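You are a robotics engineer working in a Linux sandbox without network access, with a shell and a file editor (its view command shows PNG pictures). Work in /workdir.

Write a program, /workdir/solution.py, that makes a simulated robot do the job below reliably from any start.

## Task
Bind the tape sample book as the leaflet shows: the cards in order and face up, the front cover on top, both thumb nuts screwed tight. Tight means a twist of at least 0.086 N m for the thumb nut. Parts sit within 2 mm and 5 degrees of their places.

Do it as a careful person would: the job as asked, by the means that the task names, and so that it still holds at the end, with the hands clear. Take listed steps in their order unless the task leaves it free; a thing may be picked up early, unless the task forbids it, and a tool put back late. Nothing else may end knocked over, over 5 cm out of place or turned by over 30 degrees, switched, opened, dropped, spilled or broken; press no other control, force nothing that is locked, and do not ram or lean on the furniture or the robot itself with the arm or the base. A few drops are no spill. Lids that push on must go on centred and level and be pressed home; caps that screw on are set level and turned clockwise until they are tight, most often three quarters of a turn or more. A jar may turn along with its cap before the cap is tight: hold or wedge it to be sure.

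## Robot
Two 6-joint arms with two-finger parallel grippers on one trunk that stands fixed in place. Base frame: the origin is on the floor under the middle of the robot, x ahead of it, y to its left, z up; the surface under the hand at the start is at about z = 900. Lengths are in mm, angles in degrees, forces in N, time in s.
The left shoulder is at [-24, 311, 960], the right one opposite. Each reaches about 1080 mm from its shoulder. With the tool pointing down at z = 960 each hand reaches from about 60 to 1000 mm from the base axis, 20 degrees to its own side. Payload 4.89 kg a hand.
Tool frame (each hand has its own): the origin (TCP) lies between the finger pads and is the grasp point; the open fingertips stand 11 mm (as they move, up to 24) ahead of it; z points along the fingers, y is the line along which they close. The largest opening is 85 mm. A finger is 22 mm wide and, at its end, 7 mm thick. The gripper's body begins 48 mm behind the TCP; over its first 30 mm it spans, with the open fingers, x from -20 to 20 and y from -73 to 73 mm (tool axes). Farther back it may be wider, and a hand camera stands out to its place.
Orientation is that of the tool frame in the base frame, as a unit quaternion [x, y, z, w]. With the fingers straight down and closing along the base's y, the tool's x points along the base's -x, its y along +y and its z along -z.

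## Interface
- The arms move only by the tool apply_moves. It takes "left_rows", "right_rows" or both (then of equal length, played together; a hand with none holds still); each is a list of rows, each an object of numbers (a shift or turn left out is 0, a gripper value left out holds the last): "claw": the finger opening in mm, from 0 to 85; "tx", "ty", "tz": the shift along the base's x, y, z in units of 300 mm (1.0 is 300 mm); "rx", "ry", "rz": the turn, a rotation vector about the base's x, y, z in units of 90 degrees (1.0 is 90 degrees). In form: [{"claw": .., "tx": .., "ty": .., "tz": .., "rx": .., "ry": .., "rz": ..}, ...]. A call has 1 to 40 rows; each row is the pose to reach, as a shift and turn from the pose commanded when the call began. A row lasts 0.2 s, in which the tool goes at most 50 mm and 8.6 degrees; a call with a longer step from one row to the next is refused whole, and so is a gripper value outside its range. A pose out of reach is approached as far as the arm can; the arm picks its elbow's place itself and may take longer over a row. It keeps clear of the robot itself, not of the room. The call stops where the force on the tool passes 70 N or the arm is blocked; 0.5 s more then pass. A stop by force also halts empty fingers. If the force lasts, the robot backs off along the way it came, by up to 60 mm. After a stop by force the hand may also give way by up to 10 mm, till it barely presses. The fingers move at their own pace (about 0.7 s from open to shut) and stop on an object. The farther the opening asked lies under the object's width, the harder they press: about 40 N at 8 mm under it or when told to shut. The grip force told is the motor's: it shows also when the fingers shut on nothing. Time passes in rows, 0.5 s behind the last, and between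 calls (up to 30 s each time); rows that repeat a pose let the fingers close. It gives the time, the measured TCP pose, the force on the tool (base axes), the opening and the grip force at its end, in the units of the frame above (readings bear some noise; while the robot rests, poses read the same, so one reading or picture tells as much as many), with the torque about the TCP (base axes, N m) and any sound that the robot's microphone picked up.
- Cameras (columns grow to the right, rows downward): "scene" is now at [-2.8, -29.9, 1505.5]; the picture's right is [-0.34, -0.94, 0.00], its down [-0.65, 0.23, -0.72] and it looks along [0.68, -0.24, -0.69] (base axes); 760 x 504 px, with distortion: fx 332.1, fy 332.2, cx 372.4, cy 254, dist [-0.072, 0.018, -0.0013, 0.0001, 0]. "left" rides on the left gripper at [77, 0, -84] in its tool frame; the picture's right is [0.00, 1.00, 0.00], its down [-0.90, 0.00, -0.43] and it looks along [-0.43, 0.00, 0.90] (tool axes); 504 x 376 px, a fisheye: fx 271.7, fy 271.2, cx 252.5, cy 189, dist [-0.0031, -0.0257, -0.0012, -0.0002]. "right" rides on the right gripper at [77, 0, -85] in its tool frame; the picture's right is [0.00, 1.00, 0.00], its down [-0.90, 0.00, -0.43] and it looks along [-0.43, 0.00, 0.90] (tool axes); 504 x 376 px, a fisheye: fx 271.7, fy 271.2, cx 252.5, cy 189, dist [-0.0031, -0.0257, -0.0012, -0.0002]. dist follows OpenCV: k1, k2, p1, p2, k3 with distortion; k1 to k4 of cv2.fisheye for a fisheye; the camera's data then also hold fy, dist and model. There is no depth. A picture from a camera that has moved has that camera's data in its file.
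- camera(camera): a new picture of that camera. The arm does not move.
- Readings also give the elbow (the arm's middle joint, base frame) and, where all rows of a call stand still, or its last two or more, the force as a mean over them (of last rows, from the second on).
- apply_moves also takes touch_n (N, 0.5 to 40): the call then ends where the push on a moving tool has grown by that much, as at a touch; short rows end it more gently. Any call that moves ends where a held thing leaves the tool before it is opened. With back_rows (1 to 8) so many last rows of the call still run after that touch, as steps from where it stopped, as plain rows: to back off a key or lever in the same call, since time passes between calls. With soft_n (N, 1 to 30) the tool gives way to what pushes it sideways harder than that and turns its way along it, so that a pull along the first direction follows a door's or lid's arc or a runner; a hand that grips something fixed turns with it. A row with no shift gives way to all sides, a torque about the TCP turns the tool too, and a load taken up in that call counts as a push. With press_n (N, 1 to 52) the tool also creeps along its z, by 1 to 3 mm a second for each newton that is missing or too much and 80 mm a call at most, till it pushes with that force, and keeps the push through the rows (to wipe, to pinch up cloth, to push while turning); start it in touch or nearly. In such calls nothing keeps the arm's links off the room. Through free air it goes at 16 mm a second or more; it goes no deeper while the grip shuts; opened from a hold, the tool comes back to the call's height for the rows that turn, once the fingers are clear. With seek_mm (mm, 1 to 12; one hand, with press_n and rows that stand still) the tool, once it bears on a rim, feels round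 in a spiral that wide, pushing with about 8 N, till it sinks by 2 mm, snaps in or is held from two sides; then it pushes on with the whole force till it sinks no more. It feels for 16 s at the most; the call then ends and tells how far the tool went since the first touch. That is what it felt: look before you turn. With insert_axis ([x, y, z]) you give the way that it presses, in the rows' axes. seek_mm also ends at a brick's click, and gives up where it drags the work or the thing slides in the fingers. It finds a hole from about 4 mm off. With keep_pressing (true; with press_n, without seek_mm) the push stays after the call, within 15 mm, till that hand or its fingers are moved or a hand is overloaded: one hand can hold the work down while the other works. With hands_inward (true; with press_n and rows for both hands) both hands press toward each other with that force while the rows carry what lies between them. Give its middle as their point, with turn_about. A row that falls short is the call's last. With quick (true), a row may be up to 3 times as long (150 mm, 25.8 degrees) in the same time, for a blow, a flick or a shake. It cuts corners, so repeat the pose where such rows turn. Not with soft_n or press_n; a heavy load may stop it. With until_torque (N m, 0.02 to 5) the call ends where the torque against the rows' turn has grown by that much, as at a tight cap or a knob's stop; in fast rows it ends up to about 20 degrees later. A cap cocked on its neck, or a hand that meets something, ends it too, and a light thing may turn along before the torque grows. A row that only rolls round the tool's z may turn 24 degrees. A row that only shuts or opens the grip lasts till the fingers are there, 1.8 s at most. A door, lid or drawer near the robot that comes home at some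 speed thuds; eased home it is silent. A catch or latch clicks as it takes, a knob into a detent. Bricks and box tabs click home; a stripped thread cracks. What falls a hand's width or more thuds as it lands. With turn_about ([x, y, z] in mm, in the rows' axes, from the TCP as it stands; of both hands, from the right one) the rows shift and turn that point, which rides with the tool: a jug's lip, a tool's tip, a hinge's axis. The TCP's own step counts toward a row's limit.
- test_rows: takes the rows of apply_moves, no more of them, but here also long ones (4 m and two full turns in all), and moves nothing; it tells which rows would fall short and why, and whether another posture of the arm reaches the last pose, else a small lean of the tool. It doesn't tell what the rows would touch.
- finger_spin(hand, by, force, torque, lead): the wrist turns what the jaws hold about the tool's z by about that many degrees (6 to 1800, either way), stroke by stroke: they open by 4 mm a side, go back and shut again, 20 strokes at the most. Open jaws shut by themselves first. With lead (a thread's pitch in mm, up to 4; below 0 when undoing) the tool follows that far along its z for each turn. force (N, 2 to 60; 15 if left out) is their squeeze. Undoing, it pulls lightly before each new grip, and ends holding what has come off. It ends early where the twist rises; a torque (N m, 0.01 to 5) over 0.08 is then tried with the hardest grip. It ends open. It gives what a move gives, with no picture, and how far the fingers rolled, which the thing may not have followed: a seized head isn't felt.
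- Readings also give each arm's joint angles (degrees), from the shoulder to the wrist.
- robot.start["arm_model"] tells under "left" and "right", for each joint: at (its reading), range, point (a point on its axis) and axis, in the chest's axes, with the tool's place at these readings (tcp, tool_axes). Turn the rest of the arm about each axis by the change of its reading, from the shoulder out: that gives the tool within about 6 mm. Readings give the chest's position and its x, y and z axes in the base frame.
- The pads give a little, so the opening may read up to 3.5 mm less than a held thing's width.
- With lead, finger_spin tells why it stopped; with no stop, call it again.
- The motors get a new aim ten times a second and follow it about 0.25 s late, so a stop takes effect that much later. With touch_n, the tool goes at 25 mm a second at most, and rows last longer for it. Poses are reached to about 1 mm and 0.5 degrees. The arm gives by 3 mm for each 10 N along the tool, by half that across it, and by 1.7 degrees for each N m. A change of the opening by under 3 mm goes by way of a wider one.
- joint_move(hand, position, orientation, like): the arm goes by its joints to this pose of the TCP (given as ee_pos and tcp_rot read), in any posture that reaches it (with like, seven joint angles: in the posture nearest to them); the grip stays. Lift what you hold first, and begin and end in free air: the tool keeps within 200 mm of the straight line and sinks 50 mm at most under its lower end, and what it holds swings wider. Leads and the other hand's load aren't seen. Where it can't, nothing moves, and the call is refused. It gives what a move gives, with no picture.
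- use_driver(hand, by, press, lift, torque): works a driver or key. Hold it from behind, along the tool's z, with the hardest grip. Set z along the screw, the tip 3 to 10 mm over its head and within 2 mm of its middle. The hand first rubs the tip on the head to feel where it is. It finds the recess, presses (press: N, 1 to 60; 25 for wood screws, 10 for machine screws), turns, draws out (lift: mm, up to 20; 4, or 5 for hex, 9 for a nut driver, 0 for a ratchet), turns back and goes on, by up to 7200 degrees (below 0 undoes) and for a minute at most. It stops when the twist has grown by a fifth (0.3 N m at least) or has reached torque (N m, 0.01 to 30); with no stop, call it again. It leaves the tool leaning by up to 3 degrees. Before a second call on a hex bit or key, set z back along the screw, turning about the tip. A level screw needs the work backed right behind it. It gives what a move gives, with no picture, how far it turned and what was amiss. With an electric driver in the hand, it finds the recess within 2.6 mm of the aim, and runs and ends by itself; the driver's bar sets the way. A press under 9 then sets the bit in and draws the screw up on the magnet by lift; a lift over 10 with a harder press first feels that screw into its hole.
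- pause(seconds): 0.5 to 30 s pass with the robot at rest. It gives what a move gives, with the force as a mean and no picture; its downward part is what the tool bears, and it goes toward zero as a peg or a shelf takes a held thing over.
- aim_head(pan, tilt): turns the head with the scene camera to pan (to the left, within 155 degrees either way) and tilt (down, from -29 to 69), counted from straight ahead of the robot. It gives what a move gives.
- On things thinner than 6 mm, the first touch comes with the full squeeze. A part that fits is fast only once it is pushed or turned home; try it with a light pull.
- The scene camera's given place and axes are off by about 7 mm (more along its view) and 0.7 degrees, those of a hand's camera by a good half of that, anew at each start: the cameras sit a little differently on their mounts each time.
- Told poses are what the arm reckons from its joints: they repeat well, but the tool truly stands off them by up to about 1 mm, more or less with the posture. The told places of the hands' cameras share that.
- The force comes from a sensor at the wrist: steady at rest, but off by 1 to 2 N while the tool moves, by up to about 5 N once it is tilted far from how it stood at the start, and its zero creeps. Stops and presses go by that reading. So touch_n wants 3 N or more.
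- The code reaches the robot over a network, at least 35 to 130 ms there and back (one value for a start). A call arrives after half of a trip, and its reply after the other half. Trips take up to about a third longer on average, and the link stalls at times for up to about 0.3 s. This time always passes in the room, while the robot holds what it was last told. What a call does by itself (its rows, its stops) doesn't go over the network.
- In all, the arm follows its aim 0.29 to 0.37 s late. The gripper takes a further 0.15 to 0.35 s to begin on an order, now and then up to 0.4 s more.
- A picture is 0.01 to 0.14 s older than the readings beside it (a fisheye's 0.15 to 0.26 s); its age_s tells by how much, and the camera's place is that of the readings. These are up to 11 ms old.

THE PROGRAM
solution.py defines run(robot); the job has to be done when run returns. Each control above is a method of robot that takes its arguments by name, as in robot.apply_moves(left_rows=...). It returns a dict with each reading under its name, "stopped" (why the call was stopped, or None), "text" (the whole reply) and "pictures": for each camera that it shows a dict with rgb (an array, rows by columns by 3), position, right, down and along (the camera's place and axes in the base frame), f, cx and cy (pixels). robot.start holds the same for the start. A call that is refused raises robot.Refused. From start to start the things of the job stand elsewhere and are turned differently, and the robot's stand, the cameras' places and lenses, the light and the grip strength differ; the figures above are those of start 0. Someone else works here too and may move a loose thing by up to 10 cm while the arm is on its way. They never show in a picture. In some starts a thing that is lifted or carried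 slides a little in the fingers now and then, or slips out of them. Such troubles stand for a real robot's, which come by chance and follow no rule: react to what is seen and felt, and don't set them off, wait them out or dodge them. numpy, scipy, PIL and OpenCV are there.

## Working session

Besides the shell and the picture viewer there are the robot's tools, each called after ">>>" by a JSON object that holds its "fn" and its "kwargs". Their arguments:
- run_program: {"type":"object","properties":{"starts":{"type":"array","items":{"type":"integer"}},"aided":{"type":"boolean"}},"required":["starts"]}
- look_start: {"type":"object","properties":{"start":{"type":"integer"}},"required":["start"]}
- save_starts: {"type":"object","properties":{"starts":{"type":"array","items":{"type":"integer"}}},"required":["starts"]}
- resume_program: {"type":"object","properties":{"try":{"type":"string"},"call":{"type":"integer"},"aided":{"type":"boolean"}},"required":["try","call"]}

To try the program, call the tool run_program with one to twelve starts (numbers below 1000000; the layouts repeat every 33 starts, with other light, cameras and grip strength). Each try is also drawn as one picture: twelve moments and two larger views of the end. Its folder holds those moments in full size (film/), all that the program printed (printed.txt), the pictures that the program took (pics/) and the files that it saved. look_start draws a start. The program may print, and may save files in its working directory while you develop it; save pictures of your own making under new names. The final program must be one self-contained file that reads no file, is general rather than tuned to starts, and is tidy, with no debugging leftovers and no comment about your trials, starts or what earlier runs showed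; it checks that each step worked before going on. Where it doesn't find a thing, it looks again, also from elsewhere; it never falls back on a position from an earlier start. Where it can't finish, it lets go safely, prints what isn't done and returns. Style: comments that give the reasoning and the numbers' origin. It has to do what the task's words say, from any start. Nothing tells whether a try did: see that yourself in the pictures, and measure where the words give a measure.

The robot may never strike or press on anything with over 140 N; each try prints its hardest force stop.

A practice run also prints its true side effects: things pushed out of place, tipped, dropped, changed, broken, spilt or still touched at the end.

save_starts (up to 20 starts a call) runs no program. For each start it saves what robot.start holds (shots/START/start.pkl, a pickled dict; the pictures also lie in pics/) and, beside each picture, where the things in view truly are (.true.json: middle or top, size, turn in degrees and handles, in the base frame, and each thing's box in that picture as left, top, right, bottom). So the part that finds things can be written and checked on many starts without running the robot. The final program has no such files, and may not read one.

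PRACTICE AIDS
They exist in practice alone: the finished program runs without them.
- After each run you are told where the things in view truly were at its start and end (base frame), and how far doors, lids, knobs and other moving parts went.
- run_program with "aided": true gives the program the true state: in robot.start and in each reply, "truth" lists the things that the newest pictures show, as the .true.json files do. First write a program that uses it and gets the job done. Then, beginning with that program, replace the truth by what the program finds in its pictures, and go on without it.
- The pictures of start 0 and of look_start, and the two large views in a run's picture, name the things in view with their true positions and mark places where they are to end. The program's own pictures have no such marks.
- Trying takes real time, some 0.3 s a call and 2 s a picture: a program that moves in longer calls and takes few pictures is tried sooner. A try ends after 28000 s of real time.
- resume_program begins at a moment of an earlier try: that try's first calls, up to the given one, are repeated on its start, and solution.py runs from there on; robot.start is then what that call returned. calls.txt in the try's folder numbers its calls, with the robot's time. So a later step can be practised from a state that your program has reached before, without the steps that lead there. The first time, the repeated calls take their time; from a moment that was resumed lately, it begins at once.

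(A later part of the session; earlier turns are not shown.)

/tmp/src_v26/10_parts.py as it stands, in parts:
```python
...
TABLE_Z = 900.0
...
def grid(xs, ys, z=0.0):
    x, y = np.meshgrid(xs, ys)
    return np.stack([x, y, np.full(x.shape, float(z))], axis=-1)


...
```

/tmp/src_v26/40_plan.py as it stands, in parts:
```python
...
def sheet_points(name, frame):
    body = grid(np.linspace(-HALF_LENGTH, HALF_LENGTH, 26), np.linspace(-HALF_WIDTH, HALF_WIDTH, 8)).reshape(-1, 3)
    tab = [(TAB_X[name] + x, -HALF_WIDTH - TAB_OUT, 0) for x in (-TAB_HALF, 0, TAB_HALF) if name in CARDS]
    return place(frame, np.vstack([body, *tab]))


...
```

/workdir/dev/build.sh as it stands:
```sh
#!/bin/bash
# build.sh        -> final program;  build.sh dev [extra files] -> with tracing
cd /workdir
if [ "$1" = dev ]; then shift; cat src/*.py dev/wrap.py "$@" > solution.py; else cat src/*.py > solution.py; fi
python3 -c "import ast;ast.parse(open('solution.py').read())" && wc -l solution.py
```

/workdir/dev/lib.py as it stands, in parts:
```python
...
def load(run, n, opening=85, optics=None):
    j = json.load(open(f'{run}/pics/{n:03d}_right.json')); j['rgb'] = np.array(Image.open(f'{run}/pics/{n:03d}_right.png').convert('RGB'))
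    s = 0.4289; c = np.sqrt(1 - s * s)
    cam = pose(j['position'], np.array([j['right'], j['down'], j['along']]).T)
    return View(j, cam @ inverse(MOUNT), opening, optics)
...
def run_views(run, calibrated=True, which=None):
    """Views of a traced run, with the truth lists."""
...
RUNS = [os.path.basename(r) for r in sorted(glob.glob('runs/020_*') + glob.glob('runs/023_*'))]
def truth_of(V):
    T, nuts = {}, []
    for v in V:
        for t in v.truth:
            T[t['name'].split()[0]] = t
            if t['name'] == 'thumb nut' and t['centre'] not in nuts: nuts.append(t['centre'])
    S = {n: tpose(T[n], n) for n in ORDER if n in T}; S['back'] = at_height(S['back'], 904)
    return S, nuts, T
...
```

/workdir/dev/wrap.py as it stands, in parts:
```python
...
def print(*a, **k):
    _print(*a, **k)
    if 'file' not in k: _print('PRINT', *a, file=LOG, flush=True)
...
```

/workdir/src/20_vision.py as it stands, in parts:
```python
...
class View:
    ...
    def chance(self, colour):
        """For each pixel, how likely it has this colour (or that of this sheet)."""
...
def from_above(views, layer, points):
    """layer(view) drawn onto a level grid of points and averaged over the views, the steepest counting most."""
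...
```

```bash
cd /workdir; sed -n 1,330p src/50_job.py
```

```text
# --------------------------------------------------------------------------
# The job
# --------------------------------------------------------------------------
# The part of the table that the right arm can work on (x from, x to, y from, y to).
WORK_AREA = (220.0, 1020.0, -640.0, -20.0)
SURVEY_LINES = (-300.0, -190.0, -400.0)        # the y of a survey, and of those that follow if it fails
LEFT_PARK = pose((350.0, 330.0, 1180.0), DOWN)
# A step takes one to three rounds; each mishap adds a few. Beyond these it is given up.
ROUNDS, TROUBLES = 30, 10
# Where a part is tried (mm) while it stands on a post's tip. The tips lead in from 1.5 mm off.
SEARCH = [np.zeros(2)] + [1.7 * turn("z", angle)[:2, 0] for angle in (0, 180, 60, 240, 120, 300)]
# Tight is 0.086 N m. About twice that leaves room for the sensor's 0.02 N m of noise, and is far
# under the 2 N m or so at which a brass M5 thread strips.
TWIST = 0.18
# A nut has 4.8 mm or six turns to go. Five are made with the book lying free: only when the
# nut meets the cover would the book turn along.
FREE_TURNS = 1800.0


class Binder:
    def __init__(self, robot):
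        self.robot, self.optics = robot, Optics()
        self.right, self.left = Hand(robot, "right"), Hand(robot, "left")
        self.top, self.book = "back", None      # the book's uppermost sheet, and its pose
        self.loose, self.homes = {}, {}         # where each unbound sheet was last seen, and first
        self.nuts = []                          # where the loose nuts were last seen
        self.rails, self.table_edge = NO_POINTS, WORK_AREA[3]
        self.turned = [0.0, 0.0]                # how far the nut on each post has been turned
        self.held_width, self.returns = 0.0, []     # of the thing in the hand; tool poses to put it down at
        self.trail = []                         # the poses by which the left hand has come
        self.begin_step()

    def begin_step(self):
        self.troubles = 0
        self.bumps, self.drags, self.presses = [], [], 0    # what has been tried in this step
        self.grip, self.held = None, None       # the last grip on its sheet, and the sheet's pose in it
        self.touched = False                    # whether the sheet may have moved since it was seen

    def obstacles(self, without=None):
        sheets = {**self.loose, self.top: self.book}
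        clouds = [sheet_points(name, frame) for name, frame in sheets.items() if name != without]
        if without != self.top:
            clouds += [place(at_height(self.book, z), POSTS) for z in np.arange(POST_TOP, TABLE_Z, -8.0)]
            clouds += [nut_points(self.book @ pose(post)) for post, turned in zip(POSTS, self.turned) if turned]
        return np.vstack([self.rails, *clouds, *self.bumps, *map(nut_points, self.nuts)])

    # ---- looking ---------------------------------------------------------
    def look(self):
        """The exposure varies from picture to picture, so one that is largely blown out is taken again."""
        views = []
        while len(views) < 3 and all(view.blown > 0.3 for view in views):
            picture = self.robot.camera(camera="right")["pictures"]["right"]
            views.append(View(picture, self.right.tool, self.right.opening, self.optics))
        return min(views, key=lambda view: view.blown)

    def look_from(self, tools):
        """A view with open fingers from the first of these tool poses that the arm reaches, or None."""
        tool = next((tool for tool in tools if self.right.can_be(tool, 85.0)), None)
        if tool is None:
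            return None
        self.right.travel(tool, claw=85)
        return self.look()

    def survey(self, y, stops=((370, 0), (520, 0), (680, 0), (840, -15)), z=1130.0):
        """Pictures from these stops (x, lean) along the table; each covers about as much as it is high."""
        views = (self.look_from(pose((x, y + left, z), turn("y", lean) @ DOWN) for left in (0, 50, 100)) for x, lean in stops)
        return [view for view in views if view is not None]

    def heights(self, name):
        """Where a sheet's top face may be: in the book, or on a rest, the table or the posts."""
        if name == self.top:
            return [LEVEL[name]]
        return [z + THICK[name] for z in (RAIL_TOP, TABLE_Z, POST_TOP - 8.0)]

    def search(self, name, near):
        """Looks for a sheet round the place near, then all over the table."""
        x, y = near[:2, 3]
        for survey in [(y, ((x - 50, 0), (x + 40, 0)), 1060.0), *zip(SURVEY_LINES)]:
            frame = find_sheet(self.survey(*survey), name, WORK_AREA, self.heights(name), LEANS)
            if frame is not None:
                return frame
        raise Trouble(f"the {name} sheet is nowhere to be seen face up")

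    def settled(self, view, name, frame):
        """A sheet that seems level and at a height where it can lie is taken to lie just so.
        From close by, heights are good to 1.2 mm and tilts to 1.7 degrees."""
        z = min(self.heights(name)[:2] + [LEVEL[name]], key=lambda z: abs(z - frame[2, 3]))
        if name != self.top and (tilt_of(frame) > 2.0 or abs(z - frame[2, 3]) > 1.8):
            return frame
        return levelled(Fit([view], name, levelled(frame, z), slack=(2.0, 1.0), reach=3.0).frame, z)

    def close_look(self, name, frame, grip):
        """A sheet's pose from close above frame, or None if it isn't there. The look is from over the
        grip if there is one, so that the camera errs just as it does for the sheet in the hand."""
        level = levelled(frame, max(sheet_points(name, frame)[:, 2].max() + 35.0, POST_TOP + 12.0))
        view = self.look_from(level @ choice.tool for choice in ([grip] if grip else []) + grips(name))
        if view is None:
            return None
        fit = Fit([view], name, frame, slack=(5.0, 4.0), reach=7.0)
        frame = fit.frame if fit.good and fit.share > 0.7 else find_sheet([view], name, around(frame, 50.0), self.heights(name))
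        return None if frame is None else self.settled(view, name, frame)

    def sight(self, name, frame, grip=None):
        """Where a sheet is now; it was last seen at frame, but may have been moved since."""
        seen = self.close_look(name, frame, grip)
        if seen is None:
            frame = self.search(name, frame)
            seen = self.close_look(name, frame, grip)
        if seen is None and name == self.top:
            return levelled(frame, LEVEL[name])
        return frame if seen is None else seen

    def sight_book(self, grip=None):
        self.book = self.sight(self.top, self.book, grip)

    def nut_guesses(self, views):
        """Likely places of loose nuts: on the front cover aside of the posts, and on the bare table."""
        guesses = []
        if self.top == "front":
            for guess in rough_nuts(views, around(self.book, 100.0), LEVEL["front"]):
                from_posts = np.linalg.norm(place(self.book, POSTS) - guess[:3, 3], axis=1).min()
                if beside(self.book, guess[None, :3, 3])[0] < -4.0 and from_posts > 10.0:
                    guesses.append(guess)
        taken = np.vstack([self.rails, *(sheet_points(n, f) for n, f in {**self.loose, self.top: self.book}.items())])
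        for guess in rough_nuts(views, (*WORK_AREA[:2], self.right.leaflet[0] + 20.0, self.table_edge + 35.0), TABLE_Z):
            if np.linalg.norm(taken[:, :2] - guess[:2, 3], axis=1).min() > 5.0:
                guesses.append(guess)
        return guesses

    def look_at_nut(self, guess, ahead):
        """A view with the TCP this far ahead of a nut. The camera is 77 mm behind the TCP, so
        65 gives a view from straight above and -10 a slanting one."""
        x, y, z = guess[:3, 3]
        return self.look_from(shifted(tips_at(x, y, max(TRAVEL_Z, z + 35.0), 85.0, yaw), *turn("z", yaw)[:2, 0] * ahead)
                              for yaw in (0, 45, -45, 90, -90, 135, -135))

    def sight_nut(self, guess):
        """The pose of the loose nut near guess, however it lies, or None."""
        views = [self.look_at_nut(guess, ahead) for ahead in (65.0, -10.0)]
        if None in views:
            return None
        fit = next((fit for fit in (NutFit(view, guess, reach=5.0) for view in views) if fit.good), None)
        return fit.frame if fit is not None and is_upright(views[1], fit.frame) else fallen_nut(views, guess)

    # ---- getting ready -----------------------------------------------------
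    def prepare(self):
        """Finds everything, and the camera's error. The left hand starts over the work and makes way."""
        self.left.move(at_height(LEFT_PARK, self.left.aim[2, 3]), claw=0)
        self.right.move(at_height(self.right.aim, max(self.right.aim[2, 3], 1200.0)))
        self.right.move(pose((420, SURVEY_LINES[0], 1200), DOWN))
        views, sheets = [], {}
        for y in SURVEY_LINES:
            views += self.survey(y)
            self.optics.wood = wood_hue(views[:4])
            self.right.leaflet = self.right.leaflet or find_leaflet(views, WORK_AREA)
            for name in (name for name in ORDER if name not in sheets):
                # The back cover lies on the table, the other sheets on the rests.
                z = self.heights(name)[0]
                frame = find_sheet(views[-4:], name, WORK_AREA, [z])
                if frame is not None and tilt_of(frame) < 6.0:
                    sheets[name] = levelled(frame, z)
            if len(sheets) == len(ORDER) and self.right.leaflet:
                break
        else:
            raise Trouble("not seen: " + (", ".join(name for name in ORDER if name not in sheets) or "the leaflet"))
        for yaw in (0, -90, 90):
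            self.right.travel(pose((*sheets["back"][:2, 3], 1020), turn("z", yaw) @ DOWN))
            views.append(self.look())
        if calibrate(self.optics, views, sheets) > 0.6:
            raise Trouble("the pictures don't agree with each other")
        for name, frame in sheets.items():
            sheets[name] = levelled(Fit(views, name, frame, slack=(0.5, 0.3), reach=9.0).frame, frame[2, 3])
        self.book, self.loose, self.homes = sheets.pop("back"), sheets, dict(sheets)
        self.rails = np.vstack([rail_points(frame) for frame in sheets.values()])
        # The rests stand on the table, so it reaches at least that far to the left.
        self.table_edge = self.rails[:, 1].max() + 15.0
        self.nuts = self.nut_guesses(views)[:2]
        return True

    # ---- handling ----------------------------------------------------------
    def holding(self):
        """The pads give, so the opening reads up to 3.5 mm less than the width."""
        return -3.5 < self.right.opening - self.held_width < 2.5

    def close_on(self, tool, opening, width, what):
        """Goes down round a thing and grips it, 8 mm under its width for the full squeeze.
        Where that fails, the fingertips' places are noted, so that the next grip differs."""
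        hand, self.held_width = self.right, width
        hand.travel(shifted(tool, z=16.0), claw=opening)
        short = hand.lower(tool, step=2.5)
        tips = place(hand.tool, [(0, side * (opening / 2 + 4), finger_reach(opening)) for side in (-1, 1)])
        if short < 2.0:
            hand.set_claw(width - 8.0)
        if short >= 2.0 or not self.holding():
            self.bumps.append(tips + (0, 0, 2.0))
            raise Trouble(f"the fingers didn't get hold of {what}")

    def put_down(self):
        """Sets what the hand holds down at a place meant for that; failing that, right where it is."""
        hand = self.right
        for tool in self.returns:
            try:
                hand.travel(shifted(tool, z=15.0), step=30.0, height=POST_TOP + 8.0)
                break
            except (Trouble, self.robot.Refused):
                if hand.opening < self.held_width - 5.0:
                    return
        hand.lower(shifted(hand.aim, z=TABLE_Z - 1.0 - hand.tip_z()), step=2.0, force=3.0)

    def let_go(self):
        """Leaves both hands empty and above the work, from wherever a step broke off."""
        hand = self.right
        hand.rest()
        while self.trail:
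            self.left.play(self.left.way(self.left.aim, self.trail.pop(), step=30.0))
        if self.returns and hand.opening > self.held_width - 5.0:
            self.put_down()
        if self.held is not None:
            name = ORDER[ORDER.index(self.top) + 1]
            self.loose[name] = levelled(hand.tool @ self.held, self.heights(name)[0])
        self.returns, self.held, hand.load = [], None, NO_POINTS
        if hand.tip_z() < TRAVEL_Z - 1.0:
            hand.set_claw(hand.opening + 14.0)
            hand.rest()
            hand.rise(TRAVEL_Z - hand.tip_z())

    def slide_book(self, suits):
        """Slides the book over the table to where the arms can work on it."""
        hand = self.right
        self.sight_book()
        plan = plan_slide(hand, self.book, self.obstacles(without=self.top), self.table_edge, suits)
        if plan is None:
            raise Trouble("the book lies out of the arms' reach")
        start, end, book = plan
        hand.travel(shifted(start, z=40.0), claw=76.0)
        if hand.lower(start, step=2.5) > 2.0:
            raise Trouble("a finger met something beside the book")
        hand.set_claw(2 * HALF_WIDTH - 4.0)
        hand.move(end, step=10.0, swing=4.0)
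        hand.set_claw(76.0)
        self.book = book
        self.sight_book()

    # ---- sheets ------------------------------------------------------------
    def drag(self, name, may_meet, suits=lambda end: True):
        """Draws a sheet with the fingertips to where it can be gripped; 5 N hold it without
        shifting what it lies on. Returns whether there was a way that hadn't been tried."""
        hand, frame = self.right, self.loose[name]
        plan = plan_drag(hand, name, frame, self.obstacles(without=name), self.table_edge, may_meet,
                         lambda end: suits(end) and all(distance(end, tried) > 25.0 for tried in self.drags))
        if plan is None:
            return False
        tool, end = plan
        self.drags.append(end)
        self.bumps, self.touched = [], True
        hand.travel(shifted(tool, z=15.0), claw=0.0)
        hand.lower(shifted(tool, z=max(-12.0, TABLE_Z - tip_height(tool, 0.0))), step=1.5, force=3.0)
        # 3 mm a row leave the push time to follow a sheet that slides off what it leant on.
        hand.rub(np.linspace(0, 1, int(distance(end, frame) / 3.0))[:, None] * (end - frame)[:2, 3], force=5.0)
        hand.rise(TRAVEL_Z - hand.tip_z())
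        self.loose[name] = end
        return True

    def make_room(self, name):
        """Draws a sheet that can't be gripped into the open, or else a close neighbour away from it."""
        frame = self.loose[name]
        gaps = {other: beside(frame, sheet_points(other, at)).min() for other, at in self.loose.items() if other != name}
        neighbours = sorted((other for other in gaps if gaps[other] < 45.0), key=gaps.get)
        for may_meet in (False, True):
            if self.drag(name, may_meet):
                return
            for other, gain in itertools.product(neighbours, (85.0, 45.0)):
                if self.drag(other, may_meet, lambda end: distance(end, frame) > distance(self.loose[other], frame) + gain):
                    self.loose[other] = self.sight(other, self.loose[other])
                    return
        self.drags = []
        raise Trouble(f"the {name} sheet lies out of the arm's reach")

    def choose_grip(self, name):
        """The grip for taking a sheet to the book. Where there is none, moves either and returns None."""
        hand = self.right
        usable = usable_grips(hand, grips(name), self.loose[name], self.obstacles(without=name))
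        plainest = next(usable, None)
        if plainest is None or len(self.bumps) >= 2:
            return self.make_room(name)
        # Rather than lean much more than it must, the hand turns the book out of its wrist's dead angle.
        margin = np.inf if self.covers_book(name) else 12.0
        fair = itertools.chain([plainest], itertools.takewhile(lambda grip: grip.cost < plainest.cost + margin, usable))
        grip = next((grip for grip in fair if serves(hand, grip, name, self.book)), None)
        if grip is None and self.covers_book(name):
            self.make_room(name)
        elif grip is None:
            self.slide_book(lambda book: serves(hand, plainest, name, book, spare=3.0))
        return grip

    def covers_book(self, name):
        return beside(self.book, sheet_points(name, self.loose[name])).min() < 4.0

    def look_at_held(self, name):
        """Measures where the held sheet is in the tool's axes, since it may have slid. Returns the view."""
        view = self.look()
        fits = (Fit([view], name, view.tool @ self.held, slack=(3.0, 3.0), reach=reach) for reach in (7.0, 14.0))
        fit = next((fit for fit in fits if fit.good), None)
        if fit is None or not self.holding():
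            raise Trouble(f"the {name} sheet isn't in the hand as it should be")
        self.held = inverse(view.tool) @ fit.frame
        self.right.load = sheet_points(name, self.held)
        return view

    def carry(self, goal):
        self.right.travel(goal @ inverse(self.held), step=30.0, height=POST_TOP + 5.0)

    def uncover_book(self, name):
        """The book may have shifted under the sheet that is now in the hand. From right above, the
        sheet would still hide it; so it is held 80 mm aside for a look."""
        asides = (at_height(self.book @ pose((0, y, 0)), CARRY_Z) for y in (-80.0, 80.0))
        self.carry(max(asides, key=lambda aside: (self.right.can_be(aside @ inverse(self.held), self.held_width), aside[1, 3])))
        view = self.look_at_held(name).without(place(self.right.tool, self.right.load))
        fit = Fit([view], self.top, self.book, slack=(1.0, 0.5), reach=8.0)
        if not fit.good:
            raise Trouble("the book isn't where it was")
        self.book = levelled(fit.frame, LEVEL[self.top])

    def thread(self, name):
        """Brings the holes of the held sheet over the posts and lowers it onto them."""
        hand = self.right
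        self.carry(at_height(self.book, CARRY_Z))
        self.look_at_held(name)
```

```bash
cd /workdir; sed -n 330,620p src/50_job.py
```

```text
        self.look_at_held(name)
        for offset in SEARCH[:1] + SEARCH:
            goal = shifted(at_height(self.book, POST_TOP + THICK[name] + 4.0), *offset)
            for _ in range(4):
                hand.move(goal @ inverse(self.held), step=10.0)
                self.look_at_held(name)
                if hole_gap(hand.tool @ self.held, goal) < 0.8:
                    break
            # 10 mm down, the holes are 6 mm on the posts. A sheet that stands on one post tips instead.
            short = hand.lower(shifted(hand.aim, z=-10.0), step=1.0, force=3.0)
            self.look_at_held(name)
            frame = hand.tool @ self.held
            if short < 2.0 and tilt_of(frame) < 3.0 and frame[2, 3] - THICK[name] < POST_TOP - 3.0:
                return
            hand.rise(POST_TOP + 8.0 - sheet_points(name, frame)[:, 2].min())
        raise Trouble(f"the {name} sheet doesn't go onto the posts")

    def fetch(self, name):
        """Takes a sheet from where it lies to the book, unless something has to be done first."""
        hand, grip = self.right, self.choose_grip(name)
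        if grip is None:
            return
        self.grip, covered = grip, self.covers_book(name)
        if not covered:
            self.sight_book(grip)
            self.loose[name] = self.sight(name, self.loose[name], grip)
        frame = self.loose[name]
        if not (serves(hand, grip, name, self.book, spare=0.0) and hand.can_be(frame @ grip.tool, grip.opening, spare=0.0)
                and fingers_fit(frame @ grip.tool, grip.opening - 2.0, self.obstacles(without=name))):
            return
        self.touched = True
        self.close_on(frame @ grip.tool, grip.opening, grip.width, f"the {name} sheet")
        self.bumps, self.presses = [], 0
        self.returns, self.held = [self.homes[name] @ grip.tool], inverse(hand.tool) @ frame
        hand.load = sheet_points(name, self.held)
        if tilt_of(frame) > 3.0:
            # Its lower side is raised first, which also frees a sheet that has jammed on the posts.
            hand.move(levelled(frame, sheet_points(name, frame)[:, 2].max()) @ inverse(self.held), step=5.0, swing=4.0)
        if covered:
            self.uncover_book(name)
        self.thread(name)
        # The fingertips stop just over the stack, clear of its tabs; the sheet slides down the rest.
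        hand.lower(shifted(hand.aim, z=LEVEL[self.top] + 1.2 - hand.tip_z()), step=2.5, force=5.0)
        self.returns, self.held, hand.load = [], None, NO_POINTS
        self.loose[name] = at_height(self.book, LEVEL[name])
        hand.set_claw(grip.opening)

    def press_home(self, name, frame):
        """Pushes down a sheet that hangs on the posts, midway between them, and stirs it off whatever it has caught on."""
        hand = self.right
        x, y, _ = place(frame, POSTS.mean(axis=0))
        tools = (tips_at(x, y, LEVEL[name] - 1.0, 0.0, yaw_of(frame) + flip) for flip in (180, 0, 90, -90))
        tool = next((tool for tool in tools if hand.can_be(tool, 0.0)), None)
        if tool is None:
            raise Trouble("the book lies out of the arm's reach")
        self.touched, self.presses = True, self.presses + 1
        hand.travel(shifted(tool, z=TRAVEL_Z - LEVEL[name]), claw=0.0)
        if hand.lower(tool, step=1.5, force=4.0) > 2.5:
            hand.rub([1.5 * turn("z", angle)[:2, 0] for angle in range(0, 720, 45)] + [(0.0, 0.0)], force=4.0)
        hand.rise(TRAVEL_Z - hand.tip_z())
        self.loose[name] = at_height(self.book, LEVEL[name])

    def bind(self, name):
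        """Returns True once a picture shows this sheet lying flat on the book."""
        if not self.touched:
            self.fetch(name)
        if not self.touched:
            return False
        frame = self.loose[name] = self.sight(name, self.loose[name], self.grip)
        self.touched = False
        # To lie on the stack beside the posts, a sheet has to be 11 mm off.
        above = frame[2, 3] - LEVEL[name]
        if hole_gap(frame, self.book) > 8.0 or above < -2.5:
            return False
        if (above < 1.8 and tilt_of(frame) < 2.0) or (self.presses and above < 2.8 and tilt_of(frame) < 3.5):
            self.top, self.book = name, levelled(self.loose.pop(name), LEVEL[name])
            return True
        if self.presses < 2:
            self.press_home(name, frame)
        return False

    # ---- nuts --------------------------------------------------------------
    def nut_on(self, post):
        """The nut on this post as a close look shows it, or None."""
        guess = at_height(self.book @ pose(POSTS[post]), LEVEL["front"] + 1.5)
        for ahead in (65.0, 40.0):
            view = self.look_at_nut(guess, ahead)
            fit = None if view is None else NutFit(view, guess, reach=3.0)
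            if fit is not None and fit.good and distance(fit.frame, guess) < 3.5:
                return fit.frame
        return None

    def find_nut(self):
        """The pose of a loose nut. It is no longer counted among the obstacles."""
        for y in SURVEY_LINES:
            guesses = self.nut_guesses(self.survey(y))
            for guess in guesses[:4]:
                nut = self.sight_nut(guess)
                if nut is not None:
                    others = [other for other in guesses if distance(other, guess) > 1.5 * NUT_RADIUS]
                    self.nuts = [] if any(self.turned) else others[:1]
                    return nut
        raise Trouble("no loose nut is to be seen within reach")

    def shift_nut(self, nut):
        """Sets a nut that can't go onto a post as it lies down in the open, turned towards upright."""
        obstacles = self.obstacles()
        spots = grid(np.arange(*WORK_AREA[:2], 15.0), np.arange(self.right.leaflet[0] + 110.0, self.table_edge - 50.0, 15.0))
        spots = spots.reshape(-1, 3)
        # The nearest spots that have 35 mm of room all round, or as much as there is.
        room = np.array([np.linalg.norm(obstacles[:, :2] - spot[:2], axis=1).min() for spot in spots])
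        order = np.argsort(np.linalg.norm(spots[:, :2] - nut[:2, 3], axis=1) + 10.0 * np.maximum(35.0 - room, 0.0))
        plan = plan_nut_shift(self.right, nut, obstacles, spots[order[:30:5]])
        if plan is None:
            self.bumps = []
            raise Trouble("the nut lies out of the fingers' reach")
        tool, down, width = plan
        self.close_on(tool, width + 15.0, width, "the nut")
        self.returns, self.right.load = [down], nut_points(inverse(tool) @ nut)
        self.let_go()

    def check_held_nut(self, held):
        """A nut that has slid can't be aimed: one view doesn't tell a slide downward from one sideways."""
        fit = NutFit(self.look(), self.right.tool @ held, reach=7.0)
        slid = (inverse(self.right.tool) @ fit.frame)[0, 3] - held[0, 3] if fit.good else 0.0
        if abs(slid) > 2.0 or not self.holding():
            raise Trouble("the nut has slid in the fingers")

    def seat_nut(self, post, yaw):
        """Takes a loose nut and sets it on a post. Returns whether it did; it is then still held."""
        hand, nut = self.right, self.find_nut()
        # The less the hand has to turn with the nut, the shorter the carry.
        tools = (tips_at(*nut[:2, 3], nut[2, 3] + NUT_TIPS, 2 * NUT_RADIUS, yaw - a) for a in sorted(range(-90, 271, 15), key=abs))
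        obstacles = self.obstacles()
        tool = next((tool for tool in tools if hand.can_follow([tool, shifted(tool, z=60.0)], NUT_OPENING)
                     and fingers_fit(tool, NUT_OPENING, obstacles)), None)
        if tool is None or tilt_of(nut) > 1.0:
            self.shift_nut(nut)
            return False
        self.close_on(tool, NUT_OPENING, 2 * NUT_RADIUS, "the nut")
        held = inverse(tool) @ nut
        # The middle of the cover is the nearest place to put it down for a new grip.
        self.returns = [tips_at(*self.book[:2, 3], LEVEL["front"] + NUT_TIPS, 2 * NUT_RADIUS, yaw), tool]
        x, y, _ = place(self.book, POSTS[post])
        over = tips_at(x, y, POST_TOP + NUT_TIPS + 3.0, 2 * NUT_RADIUS, yaw)
        hand.travel(shifted(over, z=8.0), step=30.0, height=tip_height(over, 2 * NUT_RADIUS) + 8.0)
        self.check_held_nut(held)
        for offset in SEARCH:
            hand.move(shifted(over, *offset), step=10.0)
            # On its thread the nut stands 3.6 mm lower than on the post's tip: 3.4 mm short of the goal, not 7.
            short = hand.lower(shifted(over, *offset, -10.0), step=1.0)
            self.check_held_nut(held)
            if 1.5 < short < 5.2:
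                self.returns = []
                return True
            hand.move(shifted(over, *offset))
        raise Trouble("the nut doesn't go onto the post")

    def straddle(self, nut, yaw):
        """Brings the open fingers down round a nut on its post. Returns the tool's pose."""
        hand = self.right
        tool = tips_at(*nut[:2, 3], nut[2, 3] + NUT_TIPS - 1.0, 2 * NUT_RADIUS, yaw)
        hand.travel(shifted(tool, z=18.0), claw=NUT_OPENING)
        if hand.lower(tool, step=2.5) > 2.0:
            raise Trouble("a finger met something beside the nut")
        return tool

    def start_nut(self, post):
        """Returns True once a picture shows a nut on this post that has had its free turns."""
        hand = self.right
        self.sight_book()
        nut = self.nut_on(post)
        if nut is not None and self.turned[post] >= FREE_TURNS:
            return True
        yaw, _ = next(strokes(hand, self.book, post, FREE_STROKE), (None, None))
        if yaw is None:
            self.slide_book(lambda book: any(strokes(hand, book, post, FREE_STROKE)))
            return False
        if nut is None:
            self.turned[post] = 0.0
            if not self.seat_nut(post, yaw):
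                return False
        else:
            self.straddle(shifted(nut, z=2.0), yaw)
        # Counted beforehand, so that a call that breaks off can't lead to too many turns.
        self.turned[post] += FREE_TURNS / 2
        hand.spin(FREE_TURNS / 2, TWIST)
        return False

    def hold_book(self, tool):
        """Presses the left fingertips on the cover. The arm gives 1 mm for about 1.6 N; with 16 N
        the book's friction on the table alone bears well over TWIST."""
        hand, above = self.left, shifted(tool, z=20.0)
        for stop, step in ((above @ pose((0, 0, -120.0)), 40.0), (above, 25.0), (shifted(tool, z=7.0), 8.0)):
            self.trail.append(hand.aim)
            hand.move(stop, claw=0.0, step=step)
        free = hand.force[2]
        if not 1.5 < hand.lower(shifted(tool, z=-5.0), step=1.0) < 9.0:
            raise Trouble("the left hand doesn't feel the cover where it should be")
        hand.press(10.0)
        if hand.force[2] - free < 10.0:
            raise Trouble("the left hand doesn't bear on the cover")

    def measure_twist(self):
        """Grips the nut hard and turns it on by single degrees until the wrist reads TWIST.
        Returns the highest reading: so much the nut has borne."""
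        hand, self.held_width = self.right, 2 * NUT_RADIUS
        hand.rest()
        zero, tool, twist = hand.moment[2], hand.aim, 0.0
        hand.set_claw(0.0)
        for degrees in range(1, 6):
            hand.play([tool @ lying(0, 0, 0, degrees)] * 3)
            twist = max(twist, hand.moment[2] - zero) if self.holding() else 0.0
            if twist >= TWIST:
                break
        hand.set_claw(NUT_OPENING)
        return twist

    def tighten(self, post):
        """Returns True once the nut on this post has been measured to be tight."""
        hand = self.right
        self.sight_book()
        # After a mishap, another way to stand is tried.
        ways = list(itertools.islice(holds(hand, self.left, self.book, post), 2 * self.troubles + 1))
        if not ways:
            self.slide_book(lambda book: any(holds(hand, self.left, book, post, spare=2.5)))
            return False
        hold, yaw = ways[2 * self.troubles % len(ways)]
        nut = self.nut_on(post)
        if nut is None:
            raise Trouble("the nut isn't on its post")
        tool = self.straddle(nut, yaw)
        self.hold_book(hold)
        # One short stroke a call keeps the camera out of the left hand's way.
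        for _ in range(8):
            stopped = hand.spin(HELD_STROKE, TWIST)
            hand.move(tool, claw=NUT_OPENING)
            if stopped:
                break
        twist = self.measure_twist()
        self.let_go()
        print(f"Nut {post + 1} bears a twist of {twist:.2f} N m.")
        return twist > 0.75 * TWIST

    # ---- the whole ---------------------------------------------------------
    def persist(self, step, *arguments):
        """Repeats a step, from a fresh look each time, until it has seen its own success."""
        self.begin_step()
        upset = False
        for _ in range(ROUNDS):
            try:
                if upset:
                    self.let_go()
                upset = False
                if step(*arguments):
                    return True
            except (Trouble, self.robot.Refused) as trouble:
                print(f"Trouble: {trouble}")
                upset, self.troubles = True, self.troubles + 1
                if self.troubles == TROUBLES:
                    break
        return False

    def withdraw(self):
        self.let_go()
        self.right.move(at_height(self.right.aim, max(self.right.aim[2, 3], 1080.0)))


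def run(robot):
    job = Binder(robot)
    steps = [("find the parts", job.prepare)]
    steps += [(f"put on the {name} sheet", job.bind, name) for name in ORDER[1:]]
    steps += [(f"screw on nut {post + 1}", job.start_nut, post) for post in (0, 1)]
    steps += [(f"tighten nut {post + 1}", job.tighten, post) for post in (0, 1)]
    try:
        while steps and job.persist(*steps[0][1:]):
            steps.pop(0)
        job.withdraw()
    except (Trouble, robot.Refused) as trouble:
        print(f"The hands could not be cleared: {trouble}")
    print("Not done: " + ", ".join(step[0] for step in steps) if steps else "The book is bound and both nuts are tight.")
```

```bash
cd /workdir; cat dev/wrap.py dev/lib.py dev/mkresume.sh; cat /tmp/lf3.py /tmp/e2e.py
```

```text
# ======================= dev tracing (not part of the final program) =======================
import sys, pickle, time as _time
LOG = open('log.txt', 'w')
np.set_printoptions(precision=2, suppress=True, linewidth=200)
def log(*a): print(*a, file=LOG, flush=True)
def _who():
    f, names = sys._getframe(2), []
    while f:
        n = f.f_code.co_name
        if n not in ('play', 'follow', 'run', '_run', 'persist', '<lambda>', '__init__', 'call') and f.f_code.co_filename == _who.__code__.co_filename: names.append(n)
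        f = f.f_back
    return '<'.join(names[:4])
def _truth(r):
    T = r.get('truth')
    return (T['things'] if isinstance(T, dict) else T) or []
class Spy:
    def __init__(self, robot):
        self.r, self.start, self.Refused, self.n = robot, robot.start, robot.Refused, 0
        self.seen, self.views, self.last = {}, [], robot.start
    def __getattr__(self, name):
        fn = getattr(self.r, name)
        def call(**kw):
            self.n += 1
            try: r = fn(**kw)
            except self.Refused as e:
                log(self.n, name, _who(), 'REFUSED', e); raise
            side = 'left' if 'left_rows' in kw else 'right'
            if name == 'camera':
                p = r['pictures']['right']
                self.views.append(dict(n=self.n, p=self.last['right_ee_pos'], q=self.last['right_tcp_rot'], w=self.last['right_grip_width'], truth=_truth(r), pic={k: v for k, v in p.items() if k != 'rgb'}, who=_who()))
                pickle.dump(self.views, open('views.pkl', 'wb'))
                log(self.n, 'camera', _who(), len(self.views) - 1)
            else:
                self.last = r
                extra = [(k, r[k]) for k in r if 'sound' in k or 'heard' in k or k in ('fingers rolled', 'strokes')]
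                log(self.n, 't%.0f' % r['time_s'], side[0].upper(), name[:5], _who(), r[side + '_ee_pos'], 'F', r[side + '_ft_force'], 'Mz', r[side + '_moment'][2], 'w', r[side + '_grip_width'],
                    'j', r[side + '_joint angles'][0], r[side + '_joint angles'][-1], 'STOP ' + r['stopped'][:100] if r['stopped'] else '', extra or '')
            for t in (t for t in _truth(r) if 'yaw' in t and 'tilt' in t):
                key = t['name'] if t['name'] not in ('thumb nut', 'card rest') else (t['name'], tuple(np.round(np.array(t['centre']) / 4)))
                v = np.r_[t['centre'], t['yaw'] if t['name'] != 'thumb nut' else 0, t['tilt']]
                if name == 'camera' and (key not in self.seen or np.abs(wrap(v - self.seen[key])).max() > 2.5):
                    log('      TRUE', t['name'], t['centre'], t['yaw'], t['tilt']); self.seen[key] = v
            return r
        return call
def _trace(cls, text):
    init = cls.__init__
    def traced(self, *a, **k):
        init(self, *a, **k)
        who = sys._getframe(1).f_code.co_name
        if who not in ('find_sheet', 'calibrate', 'prepare'): log('     ', cls.__name__, who, text(self))
    cls.__init__ = traced
_trace(Fit, lambda f: '%s %s yaw %.2f tilt %.2f share %.2f %s' % (f.name, f.frame[:3, 3].round(2), yaw_of(f.frame), tilt_of(f.frame), f.share, f.sides))
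_trace(NutFit, lambda f: '%s share %.2f %s' % (f.frame[:3, 3].round(2), f.share, f.good))
_calibrate = calibrate
def calibrate(o, v, s):
    m = _calibrate(o, v, s); log('   CAL', m, o.error, {n: f[2, 3] for n, f in s.items()}); pickle.dump((o.error, o.wood), open('optics.pkl', 'wb')); return m
_persist = Binder.persist
def _p(self, step, *a):
    log('STEP', getattr(step, '__name__', ''), *a); r = _persist(self, step, *a)
    pickle.dump({k: v for k, v in self.__dict__.items() if k in ('top', 'book', 'loose', 'nuts', 'rails', 'homes', 'table_edge', 'turned')} | dict(leaflet=self.right.leaflet), open('state_%d.pkl' % self.robot.n, 'wb'))
    return r
Binder.persist = _p
_print = print
def print(*a, **k):
    _print(*a, **k)
    if 'file' not in k: _print('PRINT', *a, file=LOG, flush=True)
_run = run
def run(robot):
    try: _run(Spy(robot))
    except Exception:
        import traceback; t = traceback.format_exc(); log(t); _print('CRASH', t[-500:])
import glob, pickle, os
os.chdir('/workdir')
exec(''.join(open(f).read() for f in sorted(glob.glob('/workdir/src/*.py'))))
np.set_printoptions(precision=2, suppress=True, linewidth=200)
def tool_of(d): return d['tool'] if 'tool' in d else pose(d['p'], Rotation.from_quat(d['q']).as_matrix())
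def tpose(t, n): return lying(t['centre'][0], t['centre'][1], t['foot_top_z'][0] + THICK[n], t['yaw']) @ pose((0, 3.5 * (n in CARDS), 0))
def dataset(s):
    f = f'/tmp/ds{s}.pkl'
    D = pickle.load(open(f'runs/005_start{s}/D.pkl', 'rb')); T = {}; nuts = []
    for d in D:
        for t in d['truth']:
            T[t['name'].split()[0]] = t
            if t['name'] == 'thumb nut' and t['centre'] not in nuts: nuts.append(t['centre'])
    o = Optics(); V = [View(d['pic'], tool_of(d), d['w'], o) for d in D]
    o.wood = wood_hue(V[:4]); S = {n: tpose(T[n], n) for n in ORDER}
    if os.path.exists(f): o.error = pickle.load(open(f, 'rb'))
    else:
        calibrate(o, V[:7], S); pickle.dump(o.error, open(f, 'wb'))
    return D, V, S, np.array(nuts)
import json
from PIL import Image
def load(run, n, opening=85, optics=None):
    j = json.load(open(f'{run}/pics/{n:03d}_right.json')); j['rgb'] = np.array(Image.open(f'{run}/pics/{n:03d}_right.png').convert('RGB'))
    s = 0.4289; c = np.sqrt(1 - s * s)
    cam = pose(j['position'], np.array([j['right'], j['down'], j['along']]).T)
    return View(j, cam @ inverse(MOUNT), opening, optics)
def numbers(run): return sorted(int(os.path.basename(f)[:3]) for f in glob.glob(f'{run}/pics/*_right.png'))
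_d = pickle.load(open('shots/0/start.pkl', 'rb')); _p = _d['pictures']['right']
MOUNT = inverse(pose(_d['right_ee_pos'], Rotation.from_quat(_d['right_tcp_rot']).as_matrix())) @ pose(_p['position'], np.array([_p['right'], _p['down'], _p['along']]).T)
def things(s):
    T = []
    for c in ['scene', 'right', 'left']:
        for t in json.load(open(f'shots/{s % 33}/pics/000_{c}.true.json'))['things']:
            if not any(t['name'] == u['name'] and t['centre'] == u['centre'] for u in T): T.append(t)
    return T
def run_views(run, calibrated=True, which=None):
    """Views of a traced run, with the truth lists."""
    R = pickle.load(open(f'runs/{run}/views.pkl', 'rb')); o = Optics()
    e, o.wood = pickle.load(open(f'runs/{run}/optics.pkl', 'rb'))
    if calibrated: o.error = pickle.load(open(f'/tmp/err_{run}.pkl', 'rb')) if os.path.exists(f'/tmp/err_{run}.pkl') else e
    files = sorted(glob.glob(f'runs/{run}/pics/*_right.png'))
    files = files[len(files) - len(R):]
    class L:
        def __len__(s): return len(R)
        def __getitem__(s, i):
            if isinstance(i, slice): return [s[k] for k in range(*i.indices(len(R)))]
            d = R[i]; p = dict(d['pic']); p['rgb'] = np.array(Image.open(files[i]).convert('RGB'))
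            v = View(p, tool_of(d), d['w'], o); v.truth, v.who, v.rgb, v.file = d['truth'], d['who'], p['rgb'], files[i]
            return v
    o.wood = wood_hue(L()[:4])
    return L(), o
def state(run, k=0):
    return pickle.load(open(sorted(glob.glob(f'runs/{run}/state_*.pkl'), key=lambda f: int(f.split('_')[-1][:-4]))[k], 'rb'))
def job_from(run, k=0):
    S = state(run, k); s = int(run.split('start')[1])
    class Fake:
        class Refused(Exception): pass
        start = pickle.load(open(f'shots/{s % 33}/start.pkl', 'rb'))
    job = Binder(Fake()); job.right.leaflet = S.pop('leaflet'); job.__dict__.update(S)
    return job
RUNS = [os.path.basename(r) for r in sorted(glob.glob('runs/020_*') + glob.glob('runs/023_*'))]
def truth_of(V):
    T, nuts = {}, []
    for v in V:
        for t in v.truth:
            T[t['name'].split()[0]] = t
            if t['name'] == 'thumb nut' and t['centre'] not in nuts: nuts.append(t['centre'])
    S = {n: tpose(T[n], n) for n in ORDER if n in T}; S['back'] = at_height(S['back'], 904)
    return S, nuts, T
def nut_sets():
    """(start, truth, [top, oblique, sideways]) for the dropped nuts."""
    for s in (1003, 1033, 1031, 1011, 1013):
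        L, o = run_views(f'024_start{s}', calibrated=False); o.error = pickle.load(open(f'/tmp/err_023_start{s}.pkl', 'rb'))
        ts = [eval(l.split(' ', 2)[2]) for l in open(f'runs/024_start{s}/log.txt') if l.startswith('NUT')]
        for k, t in enumerate(ts):
            if (s, k) != (1011, 7): yield s, t, L[8 + 4 * k:11 + 4 * k]
#!/bin/bash
# mkresume.sh RUN STATE_CALL [extra]: build a solution.py that goes on from the saved state
cat > /tmp/resume.py <<X

def _prepare(self):
    S = pickle.load(open('/workdir/runs/$1/state_$2.pkl', 'rb'))
    self.right.leaflet = S.pop('leaflet'); self.__dict__.update(S)
    self.optics.error, self.optics.wood = pickle.load(open('/workdir/runs/$1/optics.pkl', 'rb'))
    pickle.dump((self.optics.error, self.optics.wood), open('optics.pkl', 'wb'))
    return True
Binder.prepare = _prepare
_bind = Binder.bind
Binder.bind = lambda self, name: name not in self.loose or _bind(self, name)
X
shift; shift
/workdir/dev/build.sh dev /tmp/resume.py "$@"
exec(open('/workdir/dev/lib.py').read())
def fl(views, window, thr):
    step = 4.0
    xs, ys = np.arange(window[0], window[1], step), np.arange(window[3], window[2] - 150, -step)
    paper = from_above(views, lambda view: view.chance("grey"), grid(xs, ys, TABLE_Z))
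    paper = cv2.dilate((paper > thr).astype(np.uint8), np.ones((6, 5), np.uint8), anchor=(2, 0))
    for y, row in zip(ys, paper):
        runs = np.flatnonzero(np.diff(np.r_[0, row, 0])).reshape(-1, 2)
        for first, last in runs:
            if (last - first) * step > 350:
                return y - 12.0, xs[first], xs[last - 1]
    return 0,0,0
for run in RUNS+[os.path.basename(r) for r in sorted(glob.glob('runs/026_*'))]:
    L,o=run_views(run,calibrated=False); V=L[:4]
    T=truth_of(V)[2]; c=T['sample']['centre']; t=np.array((c[1]+104,c[0]-216,c[0]+216))
    print(run, *[np.array(fl(V,WORK_AREA,thr))-t for thr in (0.1,0.2,0.3)], [round(v.blown,1) for v in V])
exec(open('/workdir/dev/lib.py').read())
import sys,time
for r in RUNS[int(sys.argv[1])::2]:
    L,o=run_views(r,calibrated=False); o.error=np.zeros(10); V=L[:4]; t0=time.time()
    S,nuts,T=truth_of(V)
    out=[]; sheets={}
    for n in ORDER:
        hs=[904.0] if n=='back' else [RAIL_TOP+THICK[n],TABLE_Z+THICK[n]]
        f=find_sheet(V,n,WORK_AREA,hs)
        if f is None: out.append(n+':None'); continue
        sheets[n]=f
        if n in S:
            g=hole_gap(f,S[n]); dz=f[2,3]-S[n][2,3]
            out.append('%s %.0f/%.0f'%(n[:2],g,dz)+('!!' if g>9 or abs(dz)>7 else ''))
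    leaf=find_leaflet(V,WORK_AREA)
    print(r[4:],'%.0fs'%(time.time()-t0),*out,'leaf',leaf and np.round(leaf),T['sample']['centre'][:2] if 'sample' in T else None,flush=True)
```

```bash
cd /workdir; cat > /tmp/lf4.py <<'X'
exec(open('/workdir/dev/lib.py').read())
ALL=RUNS+[os.path.basename(r) for r in sorted(glob.glob('runs/026_*'))]
D={}
step=4.0
xs, ys = np.arange(100, 1200, step), np.arange(-20, -900, -step)
P=grid(xs,ys,TABLE_Z)
for run in ALL:
    L,o=run_views(run,calibrated=False); o.error=np.zeros(10); V=L[:4]
    S,nuts,T=truth_of(V)
    g=from_above(V,lambda v:v.chance('grey'),P)
    w=from_above(V,lambda v:v.chance('wood'),P)
    rgb=np.stack([from_above(V,lambda v:v.rgb[...,c].astype(np.float32),P) for c in range(3)],-1)
    D[run]=dict(g=g,w=w,rgb=rgb,T=T['sample'],S=S,nuts=nuts,blown=[v.blown for v in V])
    print(run,T['sample'],np.round([np.mean([f[1,3] for f in S.values()]),min(sheet_points(n,f)[:,1].min() for n,f in S.items())]))
pickle.dump((xs,ys,D),open('/tmp/lfD.pkl','wb'))
X
time python3 /tmp/lf4.py | cut -c1-330
```

```text
020_start1 {'name': 'sample book leaflet', 'centre': [650.0, -641.0, 1033.0], 'size': [420.0, 193.0, 265.0], 'yaw': 179.0, 'tilt': 0, 'foot_top_z': [900.0, 1165.0]} [-360. -520.]
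020_start2 {'name': 'sample book leaflet', 'centre': [656.0, -542.0, 1033.0], 'size': [420.0, 193.0, 265.0], 'yaw': -179.0, 'tilt': 0, 'foot_top_z': [900.0, 1165.0]} [-271. -436.]
020_start24 {'name': 'sample book leaflet', 'centre': [665.0, -646.0, 1033.0], 'size': [420.0, 193.0, 265.0], 'yaw': -179.0, 'tilt': 0, 'foot_top_z': [900.0, 1165.0]} [-358. -527.]
020_start25 {'name': 'sample book leaflet', 'centre': [687.0, -549.0, 1033.0], 'size': [420.0, 193.0, 265.0], 'yaw': -180.0, 'tilt': 0, 'foot_top_z': [900.0, 1165.0]} [-264. -441.]
020_start27 {'name': 'sample book leaflet', 'centre': [611.0, -650.0, 1033.0], 'size': [420.0, 193.0, 265.0], 'yaw': 179.0, 'tilt': 0, 'foot_top_z': [900.0, 1165.0]} [-359. -526.]
020_start29 {'name': 'sample book leaflet', 'centre': [590.0, -694.0, 1033.0], 'size': [420.0, 193.0, 265.0], 'yaw': 180.0, 'tilt': 0, 'foot_top_z': [900.0, 1165.0]} [-402. -572.]
020_start3 {'name': 'sample book leaflet', 'centre': [629.0, -548.0, 1033.0], 'size': [420.0, 193.0, 265.0], 'yaw': 180.0, 'tilt': 0, 'foot_top_z': [900.0, 1165.0]} [-257. -418.]
020_start30 {'name': 'sample book leaflet', 'centre': [679.0, -599.0, 1033.0], 'size': [420.0, 193.0, 265.0], 'yaw': -179.0, 'tilt': 0, 'foot_top_z': [900.0, 1165.0]} [-310. -476.]
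020_start32 {'name': 'sample book leaflet', 'centre': [590.0, -594.0, 1033.0], 'size': [420.0, 193.0, 265.0], 'yaw': 180.0, 'tilt': 0, 'foot_top_z': [900.0, 1165.0]} [-303. -463.]
020_start5 {'name': 'sample book leaflet', 'centre': [585.0, -640.0, 1033.0], 'size': [420.0, 193.0, 265.0], 'yaw': 180.0, 'tilt': 0, 'foot_top_z': [900.0, 1165.0]} [-357. -525.]
020_start7 {'name': 'sample book leaflet', 'centre': [712.0, -691.0, 1033.0], 'size': [420.0, 193.0, 265.0], 'yaw': -180.0, 'tilt': 0, 'foot_top_z': [900.0, 1165.0]} [-398. -561.]
020_start8 {'name': 'sample book leaflet', 'centre': [640.0, -544.0, 1033.0], 'size': [420.0, 193.0, 265.0], 'yaw': 180.0, 'tilt': 0, 'foot_top_z': [900.0, 1165.0]} [-258. -423.]
023_start1001 {'name': 'sample book leaflet', 'centre': [676.0, -542.0, 1033.0], 'size': [420.0, 193.0, 265.0], 'yaw': -180.0, 'tilt': 0, 'foot_top_z': [900.0, 1165.0]} [-249. -420.]
023_start1003 {'name': 'sample book leaflet', 'centre': [640.0, -544.0, 1033.0], 'size': [420.0, 193.0, 265.0], 'yaw': 180.0, 'tilt': 0, 'foot_top_z': [900.0, 1165.0]} [-256. -430.]
023_start1011 {'name': 'sample book leaflet', 'centre': [690.0, -544.0, 1033.0], 'size': [420.0, 193.0, 265.0], 'yaw': 180.0, 'tilt': 0, 'foot_top_z': [900.0, 1165.0]} [-255. -423.]
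023_start1013 {'name': 'sample book leaflet', 'centre': [622.0, -549.0, 1033.0], 'size': [420.0, 193.0, 265.0], 'yaw': 180.0, 'tilt': 0, 'foot_top_z': [900.0, 1165.0]} [-267. -430.]
023_start1015 {'name': 'sample book leaflet', 'centre': [687.0, -549.0, 1033.0], 'size': [420.0, 193.0, 265.0], 'yaw': -180.0, 'tilt': 0, 'foot_top_z': [900.0, 1165.0]} [-264. -441.]
023_start1018 {'name': 'sample book leaflet', 'centre': [649.0, -548.0, 1033.0], 'size': [420.0, 193.0, 265.0], 'yaw': -180.0, 'tilt': 0, 'foot_top_z': [900.0, 1165.0]} [-251. -430.]
023_start1019 {'name': 'sample book leaflet', 'centre': [590.0, -694.0, 1033.0], 'size': [420.0, 193.0, 265.0], 'yaw': 180.0, 'tilt': 0, 'foot_top_z': [900.0, 1165.0]} [-402. -572.]
023_start1020 {'name': 'sample book leaflet', 'centre': [679.0, -599.0, 1033.0], 'size': [420.0, 193.0, 265.0], 'yaw': -179.0, 'tilt': 0, 'foot_top_z': [900.0, 1165.0]} [-310. -476.]
023_start1028 {'name': 'sample book leaflet', 'centre': [585.0, -640.0, 1033.0], 'size': [420.0, 193.0, 265.0], 'yaw': 180.0, 'tilt': 0, 'foot_top_z': [900.0, 1165.0]} [-357. -525.]
023_start1029 {'name': 'sample book leaflet', 'centre': [640.0, -544.0, 1033.0], 'size': [420.0, 193.0, 265.0], 'yaw': 180.0, 'tilt': 0, 'foot_top_z': [900.0, 1165.0]} [-255. -424.]
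023_start1031 {'name': 'sample book leaflet', 'centre': [640.0, -544.0, 1033.0], 'size': [420.0, 193.0, 265.0], 'yaw': 180.0, 'tilt': 0, 'foot_top_z': [900.0, 1165.0]} [-259. -423.]
023_start1033 {'name': 'sample book leaflet', 'centre': [628.0, -643.0, 1033.0], 'size': [420.0, 193.0, 265.0], 'yaw': 178.0, 'tilt': 0, 'foot_top_z': [900.0, 1165.0]} [-353. -523.]
026_start1 {'name': 'sample book leaflet', 'centre': [650.0, -641.0, 1033.0], 'size': [420.0, 193.0, 265.0], 'yaw': 179.0, 'tilt': 0, 'foot_top_z': [900.0, 1165.0]} [-360. -520.]
026_start12 {'name': 'sample book leaflet', 'centre': [627.0, -646.0, 1033.0], 'size': [420.0, 193.0, 265.0], 'yaw': -179.0, 'tilt': 0, 'foot_top_z': [900.0, 1165.0]} [-357. -527.]
026_start23 {'name': 'sample book leaflet', 'centre': [622.0, -549.0, 1033.0], 'size': [420.0, 193.0, 265.0], 'yaw': 180.0, 'tilt': 0, 'foot_top_z': [900.0, 1165.0]} [-267. -430.]
026_start24 {'name': 'sample book leaflet', 'centre': [665.0, -646.0, 1033.0], 'size': [420.0, 193.0, 265.0], 'yaw': -179.0, 'tilt': 0, 'foot_top_z': [900.0, 1165.0]} [-358. -527.]
026_start25 {'name': 'sample book leaflet', 'centre': [687.0, -549.0, 1033.0], 'size': [420.0, 193.0, 265.0], 'yaw': -180.0, 'tilt': 0, 'foot_top_z': [900.0, 1165.0]} [-264. -441.]
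026_start29 {'name': 'sample book leaflet', 'centre': [590.0, -694.0, 1033.0], 'size': [420.0, 193.0, 265.0], 'yaw': 180.0, 'tilt': 0, 'foot_top_z': [900.0, 1165.0]} [-402. -572.]
026_start3 {'name': 'sample book leaflet', 'centre': [629.0, -548.0, 1033.0], 'size': [420.0, 193.0, 265.0], 'yaw': 180.0, 'tilt': 0, 'foot_top_z': [900.0, 1165.0]} [-257. -418.]
026_start30 {'name': 'sample book leaflet', 'centre': [679.0, -599.0, 1033.0], 'size': [420.0, 193.0, 265.0], 'yaw': -179.0, 'tilt': 0, 'foot_top_z': [900.0, 1165.0]} [-310. -476.]
026_start32 {'name': 'sample book leaflet', 'centre': [590.0, -594.0, 1033.0], 'size': [420.0, 193.0, 265.0], 'yaw': 180.0, 'tilt': 0, 'foot_top_z': [900.0, 1165.0]} [-303. -463.]
026_start5 {'name': 'sample book leaflet', 'centre': [585.0, -640.0, 1033.0], 'size': [420.0, 193.0, 265.0], 'yaw': 180.0, 'tilt': 0, 'foot_top_z': [900.0, 1165.0]} [-357. -525.]
026_start7 {'name': 'sample book leaflet', 'centre': [712.0, -691.0, 1033.0], 'size': [420.0, 193.0, 265.0], 'yaw': -180.0, 'tilt': 0, 'foot_top_z': [900.0, 1165.0]} [-398. -561.]
026_start8 {'name': 'sample book leaflet', 'centre': [640.0, -544.0, 1033.0], 'size': [420.0, 193.0, 265.0], 'yaw': 180.0, 'tilt': 0, 'foot_top_z': [900.0, 1165.0]} [-258. -423.]
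real	0m14.776s
user	0m14.644s
sys	0m0.290s
```

```bash
cd /workdir; cat > /tmp/lf5.py <<'X'
import pickle,numpy as np,cv2
xs,ys,D=pickle.load(open('/tmp/lfD.pkl','rb'))
tiles=[]
for run in ['026_start24','026_start25','026_start8','026_start32','026_start7','023_start1018','023_start1033','020_start29']:
    d=D[run]; c=d['T']['centre']
    a=np.clip(d['rgb'],0,255).astype(np.uint8)[...,::-1].copy()
    g=cv2.cvtColor((d['g']*255).astype(np.uint8),cv2.COLOR_GRAY2BGR); w=cv2.cvtColor((d['w']*255).astype(np.uint8),cv2.COLOR_GRAY2BGR)
    r=int((ys[0]-(c[1]+104))/4); x0=int((c[0]-216-xs[0])/4); x1=int((c[0]+216-xs[0])/4)
    for im in (a,g,w):
        cv2.circle(im,(x0,r),2,(0,0,255),-1); cv2.circle(im,(x1,r),2,(0,0,255),-1)
    cv2.putText(a,run[4:],(3,12),0,0.45,(0,0,255),1)
    tiles.append(np.hstack([a,g,w]))
im=np.vstack([np.hstack(tiles[i:i+2]) for i in range(0,8,2)])
cv2.imwrite('/tmp/lf.png',im); print(im.shape)
X
python3 /tmp/lf5.py
```

```text
(880, 1650, 3)
```

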